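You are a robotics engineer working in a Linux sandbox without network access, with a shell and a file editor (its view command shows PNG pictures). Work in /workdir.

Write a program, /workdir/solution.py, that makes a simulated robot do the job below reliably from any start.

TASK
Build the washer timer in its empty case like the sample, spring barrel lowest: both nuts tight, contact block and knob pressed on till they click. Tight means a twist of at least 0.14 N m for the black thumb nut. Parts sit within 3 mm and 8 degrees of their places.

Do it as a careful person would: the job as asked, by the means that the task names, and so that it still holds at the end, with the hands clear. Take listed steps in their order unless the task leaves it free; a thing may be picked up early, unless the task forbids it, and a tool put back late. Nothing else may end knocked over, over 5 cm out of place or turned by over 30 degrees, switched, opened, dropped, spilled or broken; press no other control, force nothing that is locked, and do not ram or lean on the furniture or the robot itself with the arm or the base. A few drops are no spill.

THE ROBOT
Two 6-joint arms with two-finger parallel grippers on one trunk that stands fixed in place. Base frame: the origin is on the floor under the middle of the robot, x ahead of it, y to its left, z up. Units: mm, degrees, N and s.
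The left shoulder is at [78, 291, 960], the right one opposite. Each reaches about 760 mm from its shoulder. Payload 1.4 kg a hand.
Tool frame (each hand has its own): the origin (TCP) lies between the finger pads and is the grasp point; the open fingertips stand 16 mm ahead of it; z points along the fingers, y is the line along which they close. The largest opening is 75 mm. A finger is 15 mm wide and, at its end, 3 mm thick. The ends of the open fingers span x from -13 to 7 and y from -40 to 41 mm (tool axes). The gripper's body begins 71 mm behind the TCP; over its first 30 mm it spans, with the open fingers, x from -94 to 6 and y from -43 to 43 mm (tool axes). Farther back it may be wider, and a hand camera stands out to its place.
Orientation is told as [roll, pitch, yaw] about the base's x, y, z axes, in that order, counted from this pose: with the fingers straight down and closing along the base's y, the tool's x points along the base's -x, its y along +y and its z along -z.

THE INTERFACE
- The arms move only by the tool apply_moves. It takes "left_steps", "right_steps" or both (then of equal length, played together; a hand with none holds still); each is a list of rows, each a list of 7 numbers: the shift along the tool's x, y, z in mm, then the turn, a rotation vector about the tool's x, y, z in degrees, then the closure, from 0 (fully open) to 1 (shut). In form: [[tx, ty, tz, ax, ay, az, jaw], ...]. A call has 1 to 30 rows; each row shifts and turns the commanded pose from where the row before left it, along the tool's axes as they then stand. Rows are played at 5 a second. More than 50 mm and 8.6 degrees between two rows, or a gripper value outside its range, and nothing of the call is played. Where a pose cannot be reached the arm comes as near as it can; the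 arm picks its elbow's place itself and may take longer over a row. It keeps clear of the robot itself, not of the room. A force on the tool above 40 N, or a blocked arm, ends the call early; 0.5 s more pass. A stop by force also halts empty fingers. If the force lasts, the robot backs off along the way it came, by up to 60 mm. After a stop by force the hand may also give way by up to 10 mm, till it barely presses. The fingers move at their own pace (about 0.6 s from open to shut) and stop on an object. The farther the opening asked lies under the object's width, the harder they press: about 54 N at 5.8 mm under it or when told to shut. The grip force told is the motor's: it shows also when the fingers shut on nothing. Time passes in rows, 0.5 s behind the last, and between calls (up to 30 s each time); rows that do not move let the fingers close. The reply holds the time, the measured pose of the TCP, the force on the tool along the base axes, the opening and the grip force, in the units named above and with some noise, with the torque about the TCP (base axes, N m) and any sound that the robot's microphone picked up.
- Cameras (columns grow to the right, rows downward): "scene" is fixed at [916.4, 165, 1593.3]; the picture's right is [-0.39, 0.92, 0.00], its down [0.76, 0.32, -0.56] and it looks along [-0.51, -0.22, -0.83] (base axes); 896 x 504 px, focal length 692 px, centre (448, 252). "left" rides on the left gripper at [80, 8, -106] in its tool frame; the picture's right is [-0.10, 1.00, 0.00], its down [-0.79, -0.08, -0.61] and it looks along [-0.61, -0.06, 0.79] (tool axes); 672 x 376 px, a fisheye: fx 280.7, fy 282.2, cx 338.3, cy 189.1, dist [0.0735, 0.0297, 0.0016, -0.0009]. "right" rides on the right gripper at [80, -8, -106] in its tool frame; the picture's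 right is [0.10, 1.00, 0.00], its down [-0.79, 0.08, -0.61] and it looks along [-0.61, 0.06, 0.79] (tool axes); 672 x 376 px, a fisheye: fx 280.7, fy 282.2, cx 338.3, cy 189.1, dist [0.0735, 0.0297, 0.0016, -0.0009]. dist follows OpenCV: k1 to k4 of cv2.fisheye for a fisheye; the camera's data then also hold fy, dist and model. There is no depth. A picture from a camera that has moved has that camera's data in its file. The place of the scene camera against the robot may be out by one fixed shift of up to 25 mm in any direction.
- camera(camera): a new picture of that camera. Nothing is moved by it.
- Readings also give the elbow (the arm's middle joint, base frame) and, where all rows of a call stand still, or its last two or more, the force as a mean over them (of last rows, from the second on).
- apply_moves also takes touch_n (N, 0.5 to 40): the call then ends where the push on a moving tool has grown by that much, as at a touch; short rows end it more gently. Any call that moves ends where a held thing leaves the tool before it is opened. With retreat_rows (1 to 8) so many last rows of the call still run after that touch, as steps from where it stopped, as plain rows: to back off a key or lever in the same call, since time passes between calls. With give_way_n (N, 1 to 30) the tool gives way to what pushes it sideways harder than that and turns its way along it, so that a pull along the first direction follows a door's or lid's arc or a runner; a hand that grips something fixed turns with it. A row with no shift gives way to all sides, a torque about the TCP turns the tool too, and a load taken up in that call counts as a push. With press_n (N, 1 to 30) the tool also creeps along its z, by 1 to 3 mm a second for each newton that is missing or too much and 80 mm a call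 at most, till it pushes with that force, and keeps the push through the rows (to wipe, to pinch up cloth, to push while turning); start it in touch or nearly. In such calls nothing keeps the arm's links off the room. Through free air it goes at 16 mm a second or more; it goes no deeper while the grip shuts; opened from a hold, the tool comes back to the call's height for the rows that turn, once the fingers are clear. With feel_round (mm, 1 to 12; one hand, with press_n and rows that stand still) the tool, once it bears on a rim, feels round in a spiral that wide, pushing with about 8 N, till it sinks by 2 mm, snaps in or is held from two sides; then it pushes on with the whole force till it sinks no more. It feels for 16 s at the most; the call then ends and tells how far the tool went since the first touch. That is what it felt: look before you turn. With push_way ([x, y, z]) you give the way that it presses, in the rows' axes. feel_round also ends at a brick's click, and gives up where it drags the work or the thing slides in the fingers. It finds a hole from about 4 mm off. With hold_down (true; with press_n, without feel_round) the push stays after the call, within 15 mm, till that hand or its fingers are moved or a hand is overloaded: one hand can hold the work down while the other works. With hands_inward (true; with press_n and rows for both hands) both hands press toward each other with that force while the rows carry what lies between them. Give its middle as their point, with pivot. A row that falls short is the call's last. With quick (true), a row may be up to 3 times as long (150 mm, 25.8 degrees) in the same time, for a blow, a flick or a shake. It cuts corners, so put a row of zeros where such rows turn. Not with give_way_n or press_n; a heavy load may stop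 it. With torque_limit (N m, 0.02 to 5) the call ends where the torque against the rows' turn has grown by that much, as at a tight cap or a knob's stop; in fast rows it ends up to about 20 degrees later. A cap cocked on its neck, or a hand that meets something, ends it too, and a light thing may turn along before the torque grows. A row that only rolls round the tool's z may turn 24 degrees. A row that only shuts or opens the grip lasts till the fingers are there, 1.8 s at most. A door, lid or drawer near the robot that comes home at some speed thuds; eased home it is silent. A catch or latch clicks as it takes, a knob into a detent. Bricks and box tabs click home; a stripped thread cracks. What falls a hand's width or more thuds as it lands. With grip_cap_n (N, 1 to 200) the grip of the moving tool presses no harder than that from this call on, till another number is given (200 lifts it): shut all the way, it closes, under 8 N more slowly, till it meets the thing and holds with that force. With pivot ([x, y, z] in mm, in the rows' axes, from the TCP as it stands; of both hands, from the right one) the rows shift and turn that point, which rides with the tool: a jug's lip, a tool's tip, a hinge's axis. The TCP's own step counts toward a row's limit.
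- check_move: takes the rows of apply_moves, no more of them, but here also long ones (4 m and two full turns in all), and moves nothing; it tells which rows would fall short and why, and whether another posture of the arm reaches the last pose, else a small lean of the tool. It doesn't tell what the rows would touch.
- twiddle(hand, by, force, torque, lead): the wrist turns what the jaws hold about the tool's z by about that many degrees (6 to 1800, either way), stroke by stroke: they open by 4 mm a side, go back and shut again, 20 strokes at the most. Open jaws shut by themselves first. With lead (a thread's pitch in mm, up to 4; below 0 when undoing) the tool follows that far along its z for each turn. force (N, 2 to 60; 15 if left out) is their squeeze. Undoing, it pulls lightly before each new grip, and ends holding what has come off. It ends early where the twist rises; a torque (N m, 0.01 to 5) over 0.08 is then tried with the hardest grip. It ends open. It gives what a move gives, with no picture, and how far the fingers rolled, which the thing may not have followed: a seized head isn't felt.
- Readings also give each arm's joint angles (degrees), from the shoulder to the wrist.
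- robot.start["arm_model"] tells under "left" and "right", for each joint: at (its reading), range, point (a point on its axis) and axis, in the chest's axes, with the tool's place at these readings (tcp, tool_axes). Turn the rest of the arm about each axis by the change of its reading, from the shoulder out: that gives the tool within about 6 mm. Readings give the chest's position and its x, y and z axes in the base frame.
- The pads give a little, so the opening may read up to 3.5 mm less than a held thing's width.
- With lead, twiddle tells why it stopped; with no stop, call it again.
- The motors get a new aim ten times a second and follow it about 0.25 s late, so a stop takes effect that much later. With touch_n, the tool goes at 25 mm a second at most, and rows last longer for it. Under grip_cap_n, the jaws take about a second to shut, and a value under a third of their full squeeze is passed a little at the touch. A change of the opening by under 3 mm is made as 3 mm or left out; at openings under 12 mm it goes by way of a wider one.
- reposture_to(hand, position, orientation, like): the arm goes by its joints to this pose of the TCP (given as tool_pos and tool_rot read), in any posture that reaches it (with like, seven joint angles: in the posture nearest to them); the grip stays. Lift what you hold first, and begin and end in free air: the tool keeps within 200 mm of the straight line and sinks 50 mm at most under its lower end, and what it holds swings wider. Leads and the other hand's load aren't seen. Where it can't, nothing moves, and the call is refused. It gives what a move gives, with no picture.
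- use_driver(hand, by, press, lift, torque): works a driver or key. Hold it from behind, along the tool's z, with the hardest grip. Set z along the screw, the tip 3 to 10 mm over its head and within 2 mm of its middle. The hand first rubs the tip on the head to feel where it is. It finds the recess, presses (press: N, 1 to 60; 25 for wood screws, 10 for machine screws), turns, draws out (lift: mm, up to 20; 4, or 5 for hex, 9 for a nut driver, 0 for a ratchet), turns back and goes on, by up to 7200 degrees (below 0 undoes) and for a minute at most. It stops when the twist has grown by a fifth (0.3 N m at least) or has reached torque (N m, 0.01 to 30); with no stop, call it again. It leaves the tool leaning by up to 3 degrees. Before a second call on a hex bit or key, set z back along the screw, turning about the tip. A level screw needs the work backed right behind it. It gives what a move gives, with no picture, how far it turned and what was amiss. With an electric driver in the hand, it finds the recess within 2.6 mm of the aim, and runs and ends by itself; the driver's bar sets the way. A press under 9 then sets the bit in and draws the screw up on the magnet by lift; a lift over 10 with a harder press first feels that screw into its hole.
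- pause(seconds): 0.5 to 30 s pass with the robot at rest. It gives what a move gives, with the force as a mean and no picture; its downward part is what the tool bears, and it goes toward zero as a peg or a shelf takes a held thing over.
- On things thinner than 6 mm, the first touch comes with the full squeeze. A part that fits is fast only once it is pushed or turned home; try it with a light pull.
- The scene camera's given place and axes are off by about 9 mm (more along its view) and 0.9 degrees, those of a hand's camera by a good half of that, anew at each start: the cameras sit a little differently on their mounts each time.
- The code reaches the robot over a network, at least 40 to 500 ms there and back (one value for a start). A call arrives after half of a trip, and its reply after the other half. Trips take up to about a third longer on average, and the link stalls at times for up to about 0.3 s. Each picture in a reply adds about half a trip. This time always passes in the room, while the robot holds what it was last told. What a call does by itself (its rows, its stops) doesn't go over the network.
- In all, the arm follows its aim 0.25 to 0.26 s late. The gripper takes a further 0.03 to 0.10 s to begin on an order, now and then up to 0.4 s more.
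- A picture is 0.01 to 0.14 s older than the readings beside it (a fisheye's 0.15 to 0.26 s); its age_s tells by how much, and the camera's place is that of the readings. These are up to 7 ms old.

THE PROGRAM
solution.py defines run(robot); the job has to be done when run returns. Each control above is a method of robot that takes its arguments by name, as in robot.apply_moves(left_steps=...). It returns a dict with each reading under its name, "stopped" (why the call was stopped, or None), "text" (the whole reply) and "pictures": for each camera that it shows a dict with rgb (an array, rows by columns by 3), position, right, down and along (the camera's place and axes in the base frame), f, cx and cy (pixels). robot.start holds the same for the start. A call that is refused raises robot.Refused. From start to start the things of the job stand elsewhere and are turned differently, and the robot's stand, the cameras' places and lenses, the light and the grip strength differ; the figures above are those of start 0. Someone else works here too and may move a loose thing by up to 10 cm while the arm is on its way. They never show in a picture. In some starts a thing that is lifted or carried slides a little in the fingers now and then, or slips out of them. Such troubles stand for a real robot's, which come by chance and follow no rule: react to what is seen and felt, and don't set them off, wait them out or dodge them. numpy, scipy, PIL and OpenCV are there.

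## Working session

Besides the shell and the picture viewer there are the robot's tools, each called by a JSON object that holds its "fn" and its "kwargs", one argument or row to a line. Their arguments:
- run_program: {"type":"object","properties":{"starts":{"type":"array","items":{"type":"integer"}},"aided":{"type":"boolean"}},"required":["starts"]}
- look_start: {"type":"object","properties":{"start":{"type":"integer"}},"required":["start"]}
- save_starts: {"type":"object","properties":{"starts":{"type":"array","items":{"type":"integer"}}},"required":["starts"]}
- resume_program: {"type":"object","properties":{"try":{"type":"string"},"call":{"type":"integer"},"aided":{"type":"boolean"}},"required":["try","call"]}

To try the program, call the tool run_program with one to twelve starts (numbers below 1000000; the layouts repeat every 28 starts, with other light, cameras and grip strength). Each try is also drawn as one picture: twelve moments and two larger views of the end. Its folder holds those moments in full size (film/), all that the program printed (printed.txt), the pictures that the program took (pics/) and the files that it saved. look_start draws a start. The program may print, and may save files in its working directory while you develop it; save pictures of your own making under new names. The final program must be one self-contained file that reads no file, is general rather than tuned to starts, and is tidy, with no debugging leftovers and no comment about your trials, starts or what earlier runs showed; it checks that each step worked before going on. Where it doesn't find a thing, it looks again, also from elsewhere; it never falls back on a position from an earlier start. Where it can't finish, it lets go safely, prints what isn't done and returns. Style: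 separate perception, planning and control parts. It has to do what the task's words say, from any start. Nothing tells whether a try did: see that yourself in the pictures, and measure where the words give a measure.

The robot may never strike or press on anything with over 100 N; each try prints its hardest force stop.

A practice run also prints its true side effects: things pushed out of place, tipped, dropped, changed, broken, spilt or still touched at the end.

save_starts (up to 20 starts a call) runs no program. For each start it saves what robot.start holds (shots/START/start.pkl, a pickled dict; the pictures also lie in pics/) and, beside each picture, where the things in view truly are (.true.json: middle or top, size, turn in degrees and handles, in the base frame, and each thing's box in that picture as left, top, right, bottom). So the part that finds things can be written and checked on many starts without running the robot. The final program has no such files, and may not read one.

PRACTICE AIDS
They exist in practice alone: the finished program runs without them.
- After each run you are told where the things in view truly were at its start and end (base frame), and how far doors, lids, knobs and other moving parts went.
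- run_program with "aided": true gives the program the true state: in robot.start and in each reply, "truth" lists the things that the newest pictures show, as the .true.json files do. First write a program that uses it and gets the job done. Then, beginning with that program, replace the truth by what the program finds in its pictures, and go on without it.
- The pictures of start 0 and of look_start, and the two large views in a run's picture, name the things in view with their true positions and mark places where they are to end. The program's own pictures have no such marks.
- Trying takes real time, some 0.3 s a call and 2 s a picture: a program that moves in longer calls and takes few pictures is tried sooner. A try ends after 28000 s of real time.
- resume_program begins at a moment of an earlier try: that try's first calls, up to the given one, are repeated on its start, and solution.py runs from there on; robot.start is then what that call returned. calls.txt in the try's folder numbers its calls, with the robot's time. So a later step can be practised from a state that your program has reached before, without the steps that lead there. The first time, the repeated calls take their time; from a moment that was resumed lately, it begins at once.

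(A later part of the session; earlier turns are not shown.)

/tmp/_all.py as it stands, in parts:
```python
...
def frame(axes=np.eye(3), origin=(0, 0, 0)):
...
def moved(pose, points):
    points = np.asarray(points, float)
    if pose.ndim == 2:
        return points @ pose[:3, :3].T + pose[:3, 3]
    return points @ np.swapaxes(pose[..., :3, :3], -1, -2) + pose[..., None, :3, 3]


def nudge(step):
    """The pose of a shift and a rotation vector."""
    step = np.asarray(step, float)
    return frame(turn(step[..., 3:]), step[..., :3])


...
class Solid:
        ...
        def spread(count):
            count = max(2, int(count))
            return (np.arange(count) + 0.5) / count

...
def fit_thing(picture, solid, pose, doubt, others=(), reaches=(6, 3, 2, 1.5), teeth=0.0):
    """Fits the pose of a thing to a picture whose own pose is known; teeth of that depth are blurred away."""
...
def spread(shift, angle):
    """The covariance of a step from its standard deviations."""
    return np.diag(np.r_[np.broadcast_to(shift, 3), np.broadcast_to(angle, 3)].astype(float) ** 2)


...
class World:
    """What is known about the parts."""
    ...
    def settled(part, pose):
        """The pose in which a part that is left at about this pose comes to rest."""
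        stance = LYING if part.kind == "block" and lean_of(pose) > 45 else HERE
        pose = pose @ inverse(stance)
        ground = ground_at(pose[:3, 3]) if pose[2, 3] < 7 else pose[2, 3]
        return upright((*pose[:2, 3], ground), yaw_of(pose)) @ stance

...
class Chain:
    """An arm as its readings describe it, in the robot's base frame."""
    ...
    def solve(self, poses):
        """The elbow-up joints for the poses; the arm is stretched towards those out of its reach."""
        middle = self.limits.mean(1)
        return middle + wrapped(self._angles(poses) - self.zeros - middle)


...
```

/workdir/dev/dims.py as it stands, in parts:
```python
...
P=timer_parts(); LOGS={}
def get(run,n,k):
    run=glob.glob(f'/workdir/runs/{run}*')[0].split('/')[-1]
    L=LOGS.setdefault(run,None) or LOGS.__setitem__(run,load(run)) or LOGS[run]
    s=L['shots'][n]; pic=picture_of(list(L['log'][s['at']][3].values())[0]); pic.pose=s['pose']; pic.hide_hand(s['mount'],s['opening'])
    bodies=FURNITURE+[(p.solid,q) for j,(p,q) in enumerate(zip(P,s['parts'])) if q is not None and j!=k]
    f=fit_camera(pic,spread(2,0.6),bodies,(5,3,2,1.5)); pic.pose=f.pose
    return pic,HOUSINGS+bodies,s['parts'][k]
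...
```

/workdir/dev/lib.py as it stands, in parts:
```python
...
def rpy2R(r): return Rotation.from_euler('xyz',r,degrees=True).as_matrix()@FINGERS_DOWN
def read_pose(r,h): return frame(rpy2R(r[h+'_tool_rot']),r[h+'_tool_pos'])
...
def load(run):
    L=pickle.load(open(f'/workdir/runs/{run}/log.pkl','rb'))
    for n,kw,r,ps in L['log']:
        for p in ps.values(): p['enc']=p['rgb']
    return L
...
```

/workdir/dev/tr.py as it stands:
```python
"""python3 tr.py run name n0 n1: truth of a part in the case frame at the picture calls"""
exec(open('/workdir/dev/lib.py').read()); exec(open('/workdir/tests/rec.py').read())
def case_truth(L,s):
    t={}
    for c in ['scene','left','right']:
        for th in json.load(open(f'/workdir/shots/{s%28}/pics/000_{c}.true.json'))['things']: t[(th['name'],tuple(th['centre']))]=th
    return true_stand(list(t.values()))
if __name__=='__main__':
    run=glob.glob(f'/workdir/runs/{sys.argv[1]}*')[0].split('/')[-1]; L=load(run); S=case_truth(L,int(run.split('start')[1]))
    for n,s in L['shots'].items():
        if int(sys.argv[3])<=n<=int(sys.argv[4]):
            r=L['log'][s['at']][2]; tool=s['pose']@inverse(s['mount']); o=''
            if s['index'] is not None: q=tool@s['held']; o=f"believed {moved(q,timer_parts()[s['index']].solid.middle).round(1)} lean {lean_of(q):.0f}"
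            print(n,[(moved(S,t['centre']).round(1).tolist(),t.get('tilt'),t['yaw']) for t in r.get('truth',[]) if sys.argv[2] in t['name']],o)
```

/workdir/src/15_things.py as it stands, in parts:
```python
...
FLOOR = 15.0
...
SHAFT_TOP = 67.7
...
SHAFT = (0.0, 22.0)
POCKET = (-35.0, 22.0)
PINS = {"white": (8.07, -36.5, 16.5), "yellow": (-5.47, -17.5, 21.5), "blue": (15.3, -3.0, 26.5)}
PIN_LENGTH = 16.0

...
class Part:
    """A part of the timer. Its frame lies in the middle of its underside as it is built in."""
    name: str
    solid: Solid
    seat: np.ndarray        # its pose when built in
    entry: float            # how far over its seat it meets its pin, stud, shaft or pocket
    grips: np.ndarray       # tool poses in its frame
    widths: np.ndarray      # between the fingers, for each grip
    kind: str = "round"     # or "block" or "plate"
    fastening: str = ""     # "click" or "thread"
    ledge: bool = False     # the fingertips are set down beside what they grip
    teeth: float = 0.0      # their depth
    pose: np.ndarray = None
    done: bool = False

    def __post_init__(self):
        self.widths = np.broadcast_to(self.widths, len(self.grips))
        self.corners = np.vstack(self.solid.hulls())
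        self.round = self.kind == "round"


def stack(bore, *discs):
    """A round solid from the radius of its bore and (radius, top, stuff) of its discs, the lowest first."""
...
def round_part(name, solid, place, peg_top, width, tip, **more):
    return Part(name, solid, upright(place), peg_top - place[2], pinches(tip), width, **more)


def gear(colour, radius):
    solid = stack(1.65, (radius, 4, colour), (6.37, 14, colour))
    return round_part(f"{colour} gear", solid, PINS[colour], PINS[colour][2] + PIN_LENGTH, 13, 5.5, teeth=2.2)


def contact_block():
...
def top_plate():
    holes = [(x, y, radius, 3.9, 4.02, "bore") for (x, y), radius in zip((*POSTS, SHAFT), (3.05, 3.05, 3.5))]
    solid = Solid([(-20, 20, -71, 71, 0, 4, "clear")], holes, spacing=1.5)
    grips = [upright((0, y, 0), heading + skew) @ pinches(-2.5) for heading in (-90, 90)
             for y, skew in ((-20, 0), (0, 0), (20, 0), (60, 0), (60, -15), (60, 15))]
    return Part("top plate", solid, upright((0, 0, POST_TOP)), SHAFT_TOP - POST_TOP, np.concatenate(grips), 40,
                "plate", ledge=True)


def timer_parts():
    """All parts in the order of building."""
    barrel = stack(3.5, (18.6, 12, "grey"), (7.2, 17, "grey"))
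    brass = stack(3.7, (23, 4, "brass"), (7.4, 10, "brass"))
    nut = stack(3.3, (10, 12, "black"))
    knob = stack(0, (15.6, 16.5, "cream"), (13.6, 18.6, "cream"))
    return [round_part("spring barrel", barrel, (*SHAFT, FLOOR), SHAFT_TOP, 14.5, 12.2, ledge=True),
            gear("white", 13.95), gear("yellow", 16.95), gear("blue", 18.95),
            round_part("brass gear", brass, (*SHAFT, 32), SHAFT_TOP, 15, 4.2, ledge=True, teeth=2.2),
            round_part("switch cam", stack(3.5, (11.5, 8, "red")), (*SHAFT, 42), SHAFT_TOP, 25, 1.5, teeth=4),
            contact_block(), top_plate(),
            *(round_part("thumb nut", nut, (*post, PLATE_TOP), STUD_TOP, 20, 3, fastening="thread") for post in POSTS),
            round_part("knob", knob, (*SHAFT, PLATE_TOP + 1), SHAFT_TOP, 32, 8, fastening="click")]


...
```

```bash
cd /workdir; grep "  fit\|  held\|at grip\|shut" runs/018_start0/printed.txt | awk -F'|' '($1>=50 && $1<=95) || ($1>=179&&$1<=186)|| ($1>=262&&$1<=292)' | cut -c1-110; grep -v '|' runs/018_start0/printed.txt; cd dev; python3 tr.py 018_start0 yellow 50 100;  python3 tr.py 018_start0 plate 262 297
```

```text
50|102    fit 0.70/134 sink 1.4 [0.4 0.4 -0.0] [31.4 344.4 -3.0] lean 0
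52|104    fit 0.74/140 sink 1.4 [0.4 1.1 -0.4] [31.8 345.5 -3.4] lean 0
54|106    fit 0.65/122 sink 1.4 [-2.3 -0.8 0.1] [29.5 344.7 -3.3] lean 0
54|106   at grip: ahead 2.0 aside 0.1 down -3.1
57|110    fit 0.65/120 sink 1.4 [1.2 -0.1 0.2] [30.7 344.6 -3.1] lean 0
59|112    fit 0.59/120 sink 1.4 [0.5 -0.7 -0.1] [31.2 343.9 -3.2] lean 0
59|112   at grip: ahead -0.4 aside -0.2 down -3.9
62|116    fit 0.72/140 sink 1.4 [0.3 1.2 -0.2] [31.5 345.1 -3.4] lean 0
64|118    fit 0.65/133 sink 1.4 [-0.8 0.0 -0.0] [30.7 345.1 -3.4] lean 0
64|118   at grip: ahead 2.4 aside 0.2 down -5.1
67|122    fit 0.68/139 sink 1.4 [-0.4 -0.6 -0.3] [30.3 344.4 -3.7] lean 0
69|124    fit 0.76/95 sink 1.4 [-0.7 -0.0 0.8] [29.6 344.4 -2.9] lean 0
69|124   at grip: ahead -2.6 aside 0.3 down 1.2
73|131    fit 0.69/134 sink 1.4 [0.7 0.4 0.1] [32.1 344.8 -2.9] lean 0
75|133    fit 0.71/140 sink 1.4 [-0.8 -0.4 -0.1] [31.3 344.4 -3.0] lean 0
77|136    fit 0.63/114 sink 1.4 [-0.7 -0.3 0.1] [30.6 344.1 -3.0] lean 0
77|136   at grip: ahead 0.9 aside -0.1 down -1.0
78|137   shut 9.4 53.8
81|143    held 0.42,0.44/93 [0.2 0.1 0.2 -0.0 -0.1 -0.0] 
83|145    held 0.49,0.49/87 [0.0 -0.0 0.0 0.0 -0.1 0.0] 
87|152    held 0.52,0.51/91 [0.0 -0.0 0.0 0.0 -0.1 0.0] 
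91|158    held 0.49,0.50/88 [-0.0 -0.0 0.0 0.0 -0.1 0.0] 
95|165    held 0.57,0.57/88 [0.0 -0.0 0.0 0.0 -0.1 0.0] 
179|335    fit 0.98/188 sink 1.3 [-0.1 -0.4 -0.0] [-143.8 237.1 6.0] lean 90
181|337    fit 0.64/202 sink 1.3 [-0.3 0.2 0.2] [-144.0 237.2 6.2] lean 90
183|340    fit 0.69/204 sink 1.3 [0.2 -0.0 -0.3] [-143.9 237.2 5.9] lean 90
183|340   at grip: ahead -1.6 aside 2.6 down -2.1
186|343    fit 0.89/189 sink 1.3 [0.6 -0.1 0.3] [-143.3 237.1 6.2] lean 90
263|491    fit 0.97/254 sink 0.3 [-0.2 -0.2 -0.2] [-138.8 147.9 -0.2] lean 0
265|493    fit 0.93/296 sink 0.3 [0.1 -0.2 0.2] [-138.1 147.7 -0.7] lean 1
267|496    fit 0.95/283 sink 0.3 [-0.1 0.2 -0.2] [-138.1 147.8 -0.7] lean 1
267|496   at grip: ahead 1.8 aside 0.3 down -0.9
268|497   shut 38.7 54.1
271|503    held 0.63,0.65/202 [0.1 0.1 -0.5 0.1 -0.1 0.5] 
273|506    held 0.59,0.41/200 [0.0 -0.1 -0.0 -0.0 -0.0 0.0] 
281|519    fit 0.75/254 sink 0.3 [-0.3 -0.5 -0.1] [0.7 -0.5 52.6] lean 0
283|521    fit 0.91/196 sink 0.3 [-0.4 -1.1 0.0] [0.5 -1.3 52.3] lean 0
285|524    fit 0.86/231 sink 0.2 [0.2 0.6 0.0] [0.6 -1.1 52.3] lean 0
285|524   at grip: ahead -0.2 aside -1.0 down 0.2
286|526   shut 39.3 53.7
290|531    held 0.47,0.35/209 [0.0 -1.0 1.0 0.1 0.0 0.5] 
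292|533    held 0.58,0.60/171 [0.2 -0.1 0.2 -0.2 0.1 0.2] 
the fingers do not get round the yellow gear
the fingers do not get round the contact block
the left arm did not get where it was sent
not done: the right arm did not get where it was sent
50 [([33.2, 344.8, 4.0], 0, -129.0)] 
52 [([33.2, 344.8, 4.0], 0, -129.0)] 
54 [([33.2, 344.8, 4.0], 0, -129.0)] 
57 [([33.2, 344.8, 4.0], 0, -129.0)] 
59 [([33.2, 344.8, 4.0], 0, -129.0)] 
62 [([33.2, 344.8, 4.0], 0, -129.0)] 
64 [([33.2, 344.8, 4.0], 0, -129.0)] 
67 [([33.2, 344.8, 4.0], 0, -129.0)] 
69 [([33.2, 344.8, 4.0], 0, -129.0)] 
73 [([32.5, 344.1, 4.0], 0, -129.0)] 
75 [([32.5, 344.1, 4.0], 0, -129.0)] 
77 [([32.5, 344.1, 4.0], 0, -129.0)] 
81 [([-5.7, -23.6, 83.0], 0, 161.0)] believed [ -7.4 -23.7  83.2] lean 1
83 [([-4.3, -20.8, 49.0], 1, 161.0)] believed [ -6.3 -20.1  49. ] lean 0
87 [([-2.9, -19.3, 51.0], 0, 162.0)] believed [ -4.4 -19.3  51.4] lean 0
91 [([-4.3, -19.3, 48.0], 1, 162.0)] believed [ -6.3 -19.1  48.6] lean 0
95 [([-4.3, -17.9, 47.0], 1, 163.0)] believed [ -5.9 -17.7  47.5] lean 0
100 [([-5.0, -17.2, 29.0], 0, 163.0)] 
263 [([-137.9, 148.2, 2.0], 0, -45.0)] 
265 [([-137.9, 148.2, 2.0], 0, -45.0)] 
267 [([-137.9, 148.2, 2.0], 0, -45.0)] 
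271 [([1.4, 1.9, 97.0], 0, -44.0)] believed [ 0.1  1.  96.8] lean 0
273 [([2.8, 1.9, 75.0], 0, -45.0)] believed [ 0.8  2.  74.1] lean 0
281 [([0.7, -0.2, 55.0], 0, -45.0)] 
283 [([0.7, -0.2, 55.0], 0, -45.0)] 
285 [([0.7, -0.2, 55.0], 0, -45.0)] 
290 [([2.1, 4.0, 91.0], 2, -44.0)] believed [ 1.3  2.2 88.5] lean 1
292 [([1.4, 4.7, 73.0], 1, -45.0)] believed [ 0.1  3.7 70.8] lean 1
297 [([0.7, 1.2, 55.0], 0, -45.0)] 
```

```bash
cd /workdir/dev; cat > cl.py <<'E'
"""python3 cl.py run n0 n1: the calls"""
exec(open('/workdir/dev/lib.py').read())
run=glob.glob(f'/workdir/runs/{sys.argv[1]}*')[0].split('/')[-1]; L=load(run); off=int(sys.argv[4]) if len(sys.argv)>4 else 0
np.set_printoptions(precision=1)
for n,(name,kw,r,ps) in enumerate(L['log'],1+off):
    if int(sys.argv[2])<=n<=int(sys.argv[3]):
        if name=='camera': print(n,'camera'); continue
        h='left' if 'left_steps' in kw or kw.get('hand')=='left' else 'right'; rows=np.array(kw.get(h+'_steps',np.zeros((0,7))))
        print(n,name[:5],h[0],len(rows),rows[:,:6].sum(0),'J',np.delete(r[h+'_joint angles'],2),'P',np.array(r[h+'_tool_pos']),'F',r[h+'_force'],'w',r[h+'_width'],(r['stopped'] or '')[:60])
E
python3 cl.py 018_start0 273 280; python3 cl.py 018_start0 478 484; grep "stroke " ../runs/018_start0/printed.txt | cut -c1-125 | head -14
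```

```text
273 camera
274 apply l 9 [ 7.9 -0.7  9.7  0.3  0.1 -0.4] J [ 29.5  66.1  46.8  30.1  78.9 -10.8] P [587.8 -25.8 811. ] F [-0.5, -0.2, 0.7] w 38.7 
275 apply l 5 [ 5.2 -6.9  9.8 -1.4  0.4  1.4] J [ 30.   66.3  47.9  28.3  79.4 -10.9] P [587.  -29.7 805.1] F [-0.2, -0.3, 0.6] w 38.7 
276 apply l 1 [0. 0. 0. 0. 0. 0.] J [ 30.   66.3  47.9  27.8  79.7 -11. ] P [589.  -29.9 805.7] F [0.4, -0.4, 1.3] w 48.8 
277 apply l 6 [-61.1  10.6 -65.4   0.1  -3.6  -0.5] J [ 29.5  63.1  44.8  34.4  79.4 -11. ] P [588.  -24.  845.8] F [0.4, 0.4, -1.8] w 48.8 
278 repos l 0 [0. 0. 0. 0. 0. 0.] J [ 29.6  63.1  44.9  34.4  79.5 -11. ] P [587.2 -24.2 844.9] F [-1.4, 0.5, 0.6] w 48.8 
279 apply l 4 [-27.1  -4.5 -28.7  -0.9  -1.2  -0.1] J [ 29.8  63.3  41.6  37.6  79.9 -10.8] P [587.1 -25.8 857.3] F [0.7, -0.2, -1.9] w 48.8 
280 apply l 7 [23.7  0.1 -2.6  0.1  5.5  1.6] J [ 29.8  63.4  40.5  43.2  81.2 -11.8] P [574.4 -14.  853.3] F [0.7, -0.6, -0.8] w 51.7 
478 apply r 8 [21.1  4.2 13.8  1.9 -1.9  4.8] J [ 13.9  60.4  58.9  23.5  53.8 -36.1] P [623.9 -81.6 823.6] F [0.2, -0.1, 1.1] w 31.9 
479 apply r 1 [0. 0. 0. 0. 0. 0.] J [ 13.8  60.6  59.   22.9  54.1 -36.2] P [625.8 -82.8 821.6] F [-2.6, -0.4, 2.3] w 19.0 
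480 apply r 9 [-2.8  7.  -2.5 66.   4.3 58.2] J [ 28.2  64.1  50.5  31.5 122.3  43. ] P [625.3 -68.8 818.9] F [-2.7, -3.5, -0.3] w 19.0 
481 apply r 1 [0. 0. 0. 0. 0. 0.] J [ 28.1  64.1  50.2  31.6 122.4  43.7] P [626.4 -69.3 820.3] F [2.0, 0.7, 0.4] w 32.0 
482 apply r 11 [-13.4  -4.1 -20.7 -68.8   1.  -62.3] J [ 13.7  59.1  57.7  27.3  53.1 -41.6] P [622.3 -84.3 837.6] F [-4.3, -0.8, -0.3] w 32.0 
483 repos r 0 [0. 0. 0. 0. 0. 0.] J [ 13.7  59.1  57.3  27.9  52.7 -42.3] P [621.9 -83.2 839.6] F [2.9, 0.6, -0.1] w 32.0 
484 apply r 27 [ 328.1 -378.5 -500.6   66.4   25.2  104.9] J [-55.1  -6.4  95.2  71.   90.2  -0.7] P [ 217.2 -527.1 1047. ] F [1.4, -2.6, 1.9] w 32.0 
329|598   stroke 0 0.2 [-2.8 1.6 -6.1] 19.0 [5.5 -0.0 2.3] lag [0.2 1.7 -1.2 2.4 1.2 1.5] M [0.03, -0.05, 0.07]
334|609   stroke 1 0.5 [-0.1 -0.7 -1.5] 18.9 [2.0 -0.9 -2.5] lag [0.6 2.0 -2.6 3.1 1.6 1.9] M [-0.12, 0.1, 0.08]
339|619   stroke 2 0.8 [-1.6 4.7 -2.6] 19.1 [0.4 1.0 -2.8] lag [0.4 1.4 -1.2 1.4 1.5 1.5] M [-0.08, 0.09, 0.05]
344|629   stroke 3 1.0 [0.1 -0.3 0.3] 18.7 [1.8 -1.8 0.4] lag [0.6 1.8 -1.6 2.3 1.5 2.2] M [-0.14, 0.06, 0.06]
349|639   stroke 4 1.2 [0.0 -0.2 1.1] 18.6 [1.6 -1.6 -0.6] lag [0.5 1.0 -0.1 1.3 0.9 2.0] M [-0.15, 0.07, 0.07]
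354|649   stroke 5 1.5 [0.7 5.2 -1.1] 18.9 [1.6 -0.6 -2.4] lag [0.5 1.5 -1.6 2.5 1.4 2.2] M [-0.16, 0.1, 0.04]
359|659   stroke 6 1.8 [1.3 1.3 0.4] 18.6 [1.8 -2.1 0.8] lag [0.6 1.3 -0.5 1.6 1.1 1.9] M [-0.15, 0.08, 0.07]
364|670   stroke 7 2.0 [-0.9 3.8 -3.6] 18.9 [1.1 -0.8 -3.8] lag [0.6 1.2 -1.1 2.1 1.4 1.9] M [-0.16, 0.06, 0.08]
369|680   stroke 8 2.2 [1.6 -0.2 -1.9] 18.6 [2.1 -1.9 -1.2] lag [0.6 1.7 -1.9 2.9 1.3 2.1] M [-0.19, 0.12, 0.05]
374|690   stroke 9 2.5 [2.3 2.7 0.5] 18.6 [2.2 -2.9 1.1] lag [0.6 1.2 -0.5 2.0 0.8 1.8] M [-0.1, 0.01, 0.09]
379|701   stroke 10 2.8 [1.8 1.2 1.7] 18.6 [1.4 -1.6 0.7] lag [0.5 0.9 0.4 1.0 0.9 2.0] M [-0.08, 0.05, 0.05]
384|711   stroke 11 3.0 [1.4 0.2 1.9] 18.7 [1.7 -1.6 0.8] lag [0.5 1.5 -1.0 2.2 0.9 2.1] M [-0.08, 0.06, 0.06]
389|721   stroke 12 3.2 [-4.0 2.6 -5.6] 19.0 [-0.0 1.4 -4.5] lag [0.5 0.6 0.3 0.7 1.7 1.8] M [-0.12, 0.06, 0.07]
394|731   stroke 13 3.5 [0.3 1.6 -0.7] 18.9 [1.7 -0.6 -3.4] lag [0.5 1.5 -1.8 3.0 1.3 1.9] M [-0.14, 0.09, 0.05]
```

```bash
cd /workdir/dev; cat > lg.py <<'E'
"""python3 lg.py run side n0 n1: lags and last directions"""
exec(open('/workdir/dev/lib.py').read())
run=glob.glob(f'/workdir/runs/{sys.argv[1]}*')[0].split('/')[-1]; L=load(run); h=sys.argv[2]; ch=Chain(L['start']['arm_model'][h],np.array([0,0,960.]))
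np.set_printoptions(formatter={'float':lambda x:f'{x:5.1f}'}); T=None; prev=None
for n,(name,kw,r,ps) in enumerate(L['log'],1):
    if name=='reposture_to' and kw['hand']==h: T=frame(rpy2R(kw['orientation']),kw['position'])
    elif name=='apply_moves' and h+'_steps' in kw:
        for row in kw[h+'_steps']: T=T@nudge(row[:6])
    else: continue
    J=ch.solve(read_pose(r,h)); Jr=np.delete(r[h+'_joint angles'],2)
    if int(sys.argv[3])<=n<=int(sys.argv[4]) and (np.abs(J-prev).max()>.7): print(n,name[:3],'J',J[1:4],'J-Jr',(J-Jr)[1:4],'dJ',np.sign(J-prev)[1:4].astype(int),'lag',ch.solve(T)-J)
    prev=J
E
python3 lg.py 018_start0 left 200 297
```

```text
203 app J [ 14.5 142.8 -13.9] J-Jr [  0.0   0.0  -0.1] dJ [ 1  1 -1] lag [ -0.0   0.6   0.7  -0.6  -1.0  -1.1]
205 app J [ 22.6 144.8 -24.2] J-Jr [  0.0  -0.1   0.1] dJ [ 1  1 -1] lag [ -0.6   0.9   0.7  -1.1  -0.8  -1.0]
207 app J [ 26.0 144.2 -27.0] J-Jr [ -0.0  -0.0   0.1] dJ [ 1 -1 -1] lag [ -0.6   1.3   0.6  -1.2  -0.9  -0.9]
210 app J [ 19.5 143.0 -20.1] J-Jr [  0.1   0.0  -0.1] dJ [-1 -1  1] lag [ -0.4  -1.5  -0.5   0.6  -0.7  -0.8]
211 app J [ 58.8  73.3  74.6] J-Jr [  0.0   0.0  -0.1] dJ [ 1 -1  1] lag [  0.2   1.2  -0.5   0.5   1.2  -0.9]
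213 app J [ 62.6  73.2  72.0] J-Jr [  0.1   0.0  -0.0] dJ [ 1 -1 -1] lag [  0.2   1.1   0.9  -1.2   1.2  -0.8]
214 app J [ 63.7  72.5  71.1] J-Jr [  0.0   0.0  -0.1] dJ [ 1 -1 -1] lag [ -0.6   1.3  -0.4  -1.5   1.2   0.4]
216 app J [ 58.9  71.4  77.3] J-Jr [ -0.1   0.0  -0.0] dJ [-1 -1  1] lag [ -0.5  -2.2  -0.1   0.4   0.8  -0.9]
217 app J [  2.9  91.6  71.0] J-Jr [ -0.1   0.1  -0.1] dJ [-1  1 -1] lag [ -0.3  -0.4   0.7  -1.0  -1.2   0.7]
218 app J [ -6.2  95.1  69.8] J-Jr [ -0.1   0.0  -0.1] dJ [-1  1 -1] lag [ -0.7  -0.6   0.7  -0.9  -0.7   0.6]
261 app J [ 30.5 116.3  -5.1] J-Jr [  0.0   0.0  -0.1] dJ [ 1  1 -1] lag [  0.5   1.4   0.4  -0.9   0.8   0.5]
264 app J [ 37.8 116.8 -12.4] J-Jr [  0.1  -0.1   0.1] dJ [ 1  1 -1] lag [  0.6   1.1   0.6  -1.2   1.2  -0.5]
266 app J [ 39.3 116.4 -13.9] J-Jr [  0.0  -0.0   0.1] dJ [ 1 -1 -1] lag [  0.2   1.5   0.7  -1.2  -0.8  -0.6]
269 app J [ 34.8 116.4  -9.8] J-Jr [  0.0  -0.0  -0.0] dJ [-1 -1  1] lag [ -0.5  -1.3  -1.3   0.9  -0.5  -0.7]
270 app J [ 63.7  43.3  35.6] J-Jr [  0.0  -0.1  -0.0] dJ [ 1 -1  1] lag [ -0.6   1.9  -1.9   1.0  -0.9  -0.7]
272 app J [ 64.3  46.7  31.2] J-Jr [  0.1   0.0  -0.0] dJ [ 1  1 -1] lag [ -0.6   2.2  -0.3  -0.7  -1.1  -1.1]
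274 app J [ 66.0  46.8  30.1] J-Jr [ -0.1  -0.0  -0.0] dJ [ 1  1 -1] lag [ -0.5   1.5   0.5  -1.3  -0.9  -0.6]
275 app J [ 66.2  47.9  28.2] J-Jr [ -0.1   0.0  -0.1] dJ [ 1  1 -1] lag [  0.3   1.8   0.6  -1.3   0.8  -0.9]
277 app J [ 63.2  44.7  34.5] J-Jr [  0.1  -0.1   0.1] dJ [-1 -1  1] lag [ -0.5  -0.5  -4.3   2.6  -0.9  -0.8]
279 app J [ 63.4  41.5  37.6] J-Jr [  0.1  -0.1   0.0] dJ [ 1 -1  1] lag [  0.4  -1.9  -1.9   1.6   0.8   0.7]
280 app J [ 63.3  40.6  43.1] J-Jr [ -0.1   0.1  -0.1] dJ [-1 -1  1] lag [  0.3  -1.5  -1.2   1.5   0.5  -0.7]
282 app J [ 65.2  46.2  35.9] J-Jr [  0.1  -0.1   0.1] dJ [ 1  1 -1] lag [  0.3   1.5   0.9  -0.7   0.5  -0.8]
284 app J [ 64.9  49.7  32.6] J-Jr [ -0.0  -0.0   0.0] dJ [-1  1 -1] lag [  0.2   1.8   0.4  -0.9  -0.8  -0.6]
287 app J [ 63.8  47.2  37.2] J-Jr [ -0.0   0.1  -0.1] dJ [-1 -1  1] lag [ -0.4  -2.1  -1.6   1.2  -0.7  -0.4]
288 app J [ 63.9  46.1  39.3] J-Jr [  0.1  -0.2   0.1] dJ [ 1 -1  1] lag [ -0.4  -2.0  -1.8   1.0  -0.8  -0.4]
289 app J [ 63.2  44.3  40.6] J-Jr [ -0.0   0.1  -0.1] dJ [-1 -1  1] lag [  0.5  -2.5  -0.7   0.3   0.9   0.9]
291 app J [ 62.6  49.9  35.0] J-Jr [  0.0   0.1  -0.1] dJ [-1  1 -1] lag [  0.4  -1.5  -0.4  -0.6  -0.8  -0.6]
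293 app J [ 65.2  47.7  35.1] J-Jr [  0.1  -0.0   0.0] dJ [ 1 -1  1] lag [  0.2   1.0   0.9  -1.1  -0.8  -0.5]
294 app J [ 64.7  49.8  32.8] J-Jr [ -0.0   0.0  -0.1] dJ [-1  1 -1] lag [  0.4  -1.9   0.9  -1.4   1.1   0.8]
296 app J [ 64.0  41.6  42.5] J-Jr [ -0.0   0.1   0.1] dJ [-1 -1  1] lag [ -0.2  -3.0   0.5   0.3   0.6  -0.8]
```

```bash
cd /workdir/dev; python3 -c "
exec(open('lib.py').read()); L=load('018_start0'); print(L['start']['arm_model']['right']['range']); print(L['log'][480][2]['text']); print(np.array(L['log'][276][1]['left_steps'])); print(L['log'][276][2]['text'][:700]); print(L['log'][275][2]['time_s'])"; python3 lg.py 018_start0 right 470 483
```

```text
[[-148.0, 173.0], [-88.0, 118.0], [0.0, 0.0], [2.0, 175.0], [-88.0, 88.0], [2.0, 178.0], [-118.0, 118.0]]
time_s: 908.7
left_tool_pos: [214.0, 528.9, 1049.3]
left_tool_rot: [0.5, -20.9, 56.4]
left_force: [-0.7, 0.9, -0.6]
left_mean force: [0.17, -0.02, -0.3]
left_wrist_torque: [-0.05, -0.01, 0.0]
left_width: 49.1
left_grasp_force: 0.2
left_joint angles: [-55.7, -6.9, 0.0, 95.1, 70.9, 90.7, 0.7]
left_elbow: [53.2, 289.9, 1222.1]
right_tool_pos: [626.4, -69.3, 820.3]
right_tool_rot: [5.4, -45.4, -28.0]
right_force: [2.0, 0.7, 0.4]
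right_mean force: [1.71, 0.87, -0.31]
right_wrist_torque: [0.0, 0.02, 0.0]
right_width: 32.0
right_grasp_force: 0.1
right_joint angles: [28.1, 64.1, 0.0, 50.2, 31.6, 122.4, 43.7]
right_elbow: [287.2, -179.0, 1075.0]
right hand out of reach, approached as far as the arm can: row 1 (row 1: the arm can't take that pose from this posture; short by 0.0 mm and 3.0 degrees)
right joints allow a turn about the tool's z of: [70.0, -160.0]
chest position: [0.2, -0.1, 960.0]
chest axes: [[1.0, 0.0, 0.0], [0.0, 1.0, 0.0], [0.0, 0.0, 1.0]]
[[-34.68   2.21 -28.13  -0.68  -3.27   0.43   0.35]
 [ -9.24   0.03 -11.75   0.01  -0.     0.     0.35]
 [ -6.54   8.75 -12.18   0.79  -0.35  -0.95   0.35]
 [ -6.58  -0.22  -8.31   0.    -0.     0.     0.35]
 [ -4.01  -0.14  -5.07  -0.     0.    -0.     0.35]
 [  0.     0.     0.     0.     0.     0.     0.35]]
time_s: 513.9
left_tool_pos: [588.0, -24.0, 845.8]
left_tool_rot: [-1.9, -38.9, -43.4]
left_force: [0.4, 0.4, -1.8]
left_wrist_torque: [0.03, -0.05, 0.06]
left_width: 48.8
left_grasp_force: 0.1
left_joint angles: [29.5, 63.1, 0.0, 44.8, 34.4, 79.4, -11.0]
left_elbow: [282.1, 174.1, 1078.8]
right_tool_pos: [219.1, -530.1, 1046.0]
right_tool_rot: [0.1, -21.2, -55.2]
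right_force: [0.9, -0.6, 1.3]
right_wrist_torque: [-0.05, 0.0, -0.01]
right_width: 49.1
right_grasp_force: 0.1
right_joint angles: [-55.4, -6.6, 0.0, 95.7, 69.7, 89.8, -0.2]
right_elbow: [54.1, -291.9, 1222.0]
left joints allow a turn about the tool's z of: [100.0, -130.0]
chest position: [0.2, -0.1, 960.0]
chest axes: [[1.0, 0.0, 
512.0
470 app J [ 63.9  50.8  31.6] J-Jr [  0.2  -0.3   0.3] dJ [ 1 -1  1] lag [  0.5   1.9  -1.8   2.9   1.6   2.4]
472 app J [ 61.3  52.2  31.8] J-Jr [ -0.0   0.0  -0.1] dJ [-1  1  1] lag [ -0.1   1.9  -1.9   2.2  -1.5  -1.5]
473 app J [ 60.5  59.1  23.3] J-Jr [ -0.0  -0.0  -0.1] dJ [-1  1 -1] lag [ -0.0   1.2   1.7  -1.6  -0.7   0.7]
475 app J [ 63.9  50.7  31.7] J-Jr [  0.1  -0.2   0.1] dJ [ 1 -1  1] lag [  0.6   1.9  -1.7   3.0   1.7   2.3]
477 app J [ 61.4  52.5  32.0] J-Jr [ -0.0   0.1  -0.1] dJ [-1  1  1] lag [  0.0   1.8  -2.2   2.3  -1.2  -1.6]
478 app J [ 60.4  58.8  23.5] J-Jr [  0.0  -0.1   0.0] dJ [-1  1 -1] lag [  0.0   1.8   0.7  -0.8  -0.6   0.7]
480 app J [ 64.1  50.4  31.5] J-Jr [ -0.0  -0.1  -0.0] dJ [ 1 -1  1] lag [  0.6   1.7  -1.5   3.4   1.3   2.1]
482 app J [ 59.1  57.7  27.2] J-Jr [ -0.0   0.0  -0.1] dJ [-1  1 -1] lag [  0.3   4.1  -7.4   7.3   0.2  -0.6]
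483 rep J [ 59.2  57.1  28.1] J-Jr [  0.1  -0.2   0.2] dJ [ 1 -1  1] lag [ -0.0  -0.9   1.1  -1.5   0.0   0.1]
```

```bash
cd /workdir; grep -h -A1 "sight" runs/018_start*/printed.txt | grep -v "^--" | awk '/sight/{s=$3} /fit/{printf "%s*%s  ", s, $3}'; cat > dev/ed.py <<'E'
def sub(f,a,b,n=1):
    f='/workdir/src/'+f if '/' not in f else f
    s=open(f).read(); assert a in s,(f,a); open(f,'w').write(s.replace(a,b) if n==0 else s.replace(a,b,n))
def span(f,a,b,new):
    """replace from marker a up to (not including) marker b"""
    f='/workdir/src/'+f if '/' not in f else f
    s=open(f).read(); i=s.index(a); j=s.index(b,i) if b else len(s); open(f,'w').write(s[:i]+new+s[j:])
E
python3 - <<'E'
exec(open('/workdir/dev/ed.py').read())
f='15_things.py'
sub(f,'''    ledge: bool = False     # the fingertips are set down beside what they grip
''','''    hub: bool = False       # it is held by a hub over a wider disc
''')
sub(f,'''stack(1.65, (radius, 4, colour), (6.37, 14, colour))
    return round_part(f"{colour} gear", solid, PINS[colour], PINS[colour][2] + PIN_LENGTH, 13, 5.5, teeth=2.2)''',
'''stack(1.75, (radius, 4.1, colour), (6.33, 14.1, colour))
    pin = PINS[colour]
    return round_part(f"{colour} gear", solid, pin, pin[2] + PIN_LENGTH, 13, 5.5, hub=True, teeth=2.2)''')
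sub(f,'''16.5), "yellow": (-5.47, -17.5, 21.5), "blue": (15.3, -3.0, 26.5)}
PIN_LENGTH = 16.0''','''16.9), "yellow": (-5.47, -17.5, 21.9), "blue": (15.3, -3.0, 26.9)}
PIN_LENGTH = 15.6''')
sub(f,''' np.concatenate(grips), 40,
                "plate", ledge=True)''',''' np.concatenate(grips), 40, "plate")''')
span(f,'    barrel = stack(','            contact_block(), top','''    barrel = stack(4.15, (18.8, 10.7, "grey"), (6.85, 16.7, "grey"))
    brass = stack(3.75, (22.95, 3.9, "brass"), (7.5, 9.8, "brass"))
    cam = stack(3.75, (12.2, 7.8, "red"))
    nut = stack(3.25, (9.85, 12, "black"))
    knob = stack(0, (15.6, 16.5, "cream"), (13.6, 18.6, "cream"))
    return [round_part("spring barrel", barrel, (*SHAFT, FLOOR), SHAFT_TOP, 14, 11, hub=True),
            gear("white", 14.05), gear("yellow", 17.05), gear("blue", 19),
            round_part("brass gear", brass, (*SHAFT, 31.8), SHAFT_TOP, 15, 4.1, hub=True, teeth=2.2),
            round_part("switch cam", cam, (*SHAFT, 41.7), SHAFT_TOP, 25, 1.5, teeth=4),
''')
E
cd dev; cat > k4.py <<'E'
exec(open('/workdir/dev/dims.py').read()); exec(open('/workdir/dev/tr.py').read().split('if __name__')[0].split('\n',2)[2]); exec(open('/workdir/tests/rec.py').read())
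ims=[]
for run,ns in (('018_start19',(193,195,197)),('018_start0',(241,243,245,263,265,267,281,283,285,297))):
  for n in ns:
    pic,bodies,q=get(run,n,7); L=LOGS[run]; S=case_truth(L,int(run.split('start')[1]))
    t=[t for t in L['log'][L['shots'][n]['at']][2]['truth'] if 'plate' in t['name']][0]; c=moved(S,t['centre'])
    q=World.settled(P[7],q); q[2,3]=min((0,10,52.7),key=lambda z:abs(z+2-c[2])); q[:2,3]=c[:2]; o=''
    for dy in (-6,-3,0,3,6):
        st=q@nudge([0,dy,0,0,0,0]); f=fit_thing(pic,P[7].solid,st,spread((4,4,.2),(.5,.5,3)),bodies,(6,4,3,2,1.5)); o+=f' | {f.support:.2f} {(f.pose-q)[0,3]:.1f},{(f.pose-q)[1,3]:.1f}'
    print(n,o)
E
python3 k4.py
```

```text
0.74*0.84/136  0.37*0.74/129  0.62*0.70/134  0.64*0.69/134  0.70*0.87/142  0.86*0.90/154  0.66*0.65/80  0.50*0.78/291  0.60*0.98/188  0.45*0.94/296  0.33*0.94/308  0.56*0.65/293  0.35*0.97/254  0.57*0.75/254  0.42*0.62/68  0.74*0.77/132  0.43*0.69/128  0.65*0.84/134  0.72*0.89/138  0.78*0.86/154  0.80*0.84/153  0.56*0.71/78  0.58*0.95/209  0.32*0.93/307  0.38*0.68/297  0.37*0.41/286  193  | 0.69 -0.3,-5.0 | 0.69 -0.3,-5.0 | 0.69 -0.3,-4.9 | 0.45 -0.4,6.9 | 0.45 -0.4,7.0
195  | 0.54 0.1,-4.8 | 0.62 0.1,-0.9 | 0.69 0.1,0.1 | 0.70 0.1,0.1 | 0.38 0.0,8.8
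197  | 0.43 0.0,-4.6 | 0.55 0.0,-1.0 | 0.67 0.0,0.1 | 0.67 0.0,0.1 | 0.39 -0.0,7.1
241  | 0.77 0.3,-0.4 | 0.76 0.3,-0.3 | 0.76 0.3,-0.3 | 0.76 0.1,2.4 | 0.76 0.2,2.5
243  | 0.76 0.1,-0.7 | 0.77 0.1,-0.7 | 0.77 0.1,-0.6 | 0.58 0.1,3.8 | 0.58 0.1,3.9
245  | 0.80 0.3,-1.2 | 0.80 0.3,-1.1 | 0.78 0.3,-1.0 | 0.59 0.3,4.0 | 0.58 0.3,4.1
263  | 0.97 -0.9,-0.5 | 0.97 -0.9,-0.5 | 0.97 -0.9,-0.5 | 0.97 -0.9,-0.4 | 0.97 -0.9,-0.4
265  | 0.94 0.1,-1.6 | 0.94 0.1,-1.6 | 0.94 0.1,-1.6 | 0.94 0.1,-1.6 | 0.94 0.1,-1.5
267  | 0.96 0.2,-1.6 | 0.96 0.2,-1.6 | 0.96 0.2,-1.6 | 0.96 0.2,-1.6 | 0.96 0.2,-1.5
281  | 0.86 -0.2,-0.9 | 0.86 -0.2,-0.8 | 0.87 -0.2,-0.8 | 0.64 -0.3,1.3 | 0.60 -0.3,3.5
283  | 0.88 -0.1,-0.7 | 0.86 -0.1,-0.7 | 0.86 -0.1,-0.7 | 0.77 -0.1,3.0 | 0.76 -0.1,3.0
285  | 0.83 -0.1,-0.9 | 0.83 -0.1,-0.9 | 0.83 -0.1,-0.9 | 0.72 -0.1,4.6 | 0.71 -0.1,4.6
297  | 0.89 -0.2,-0.7 | 0.89 -0.2,-0.7 | 0.88 -0.2,-0.7 | 0.66 -0.3,1.9 | 0.66 -0.3,1.9
```

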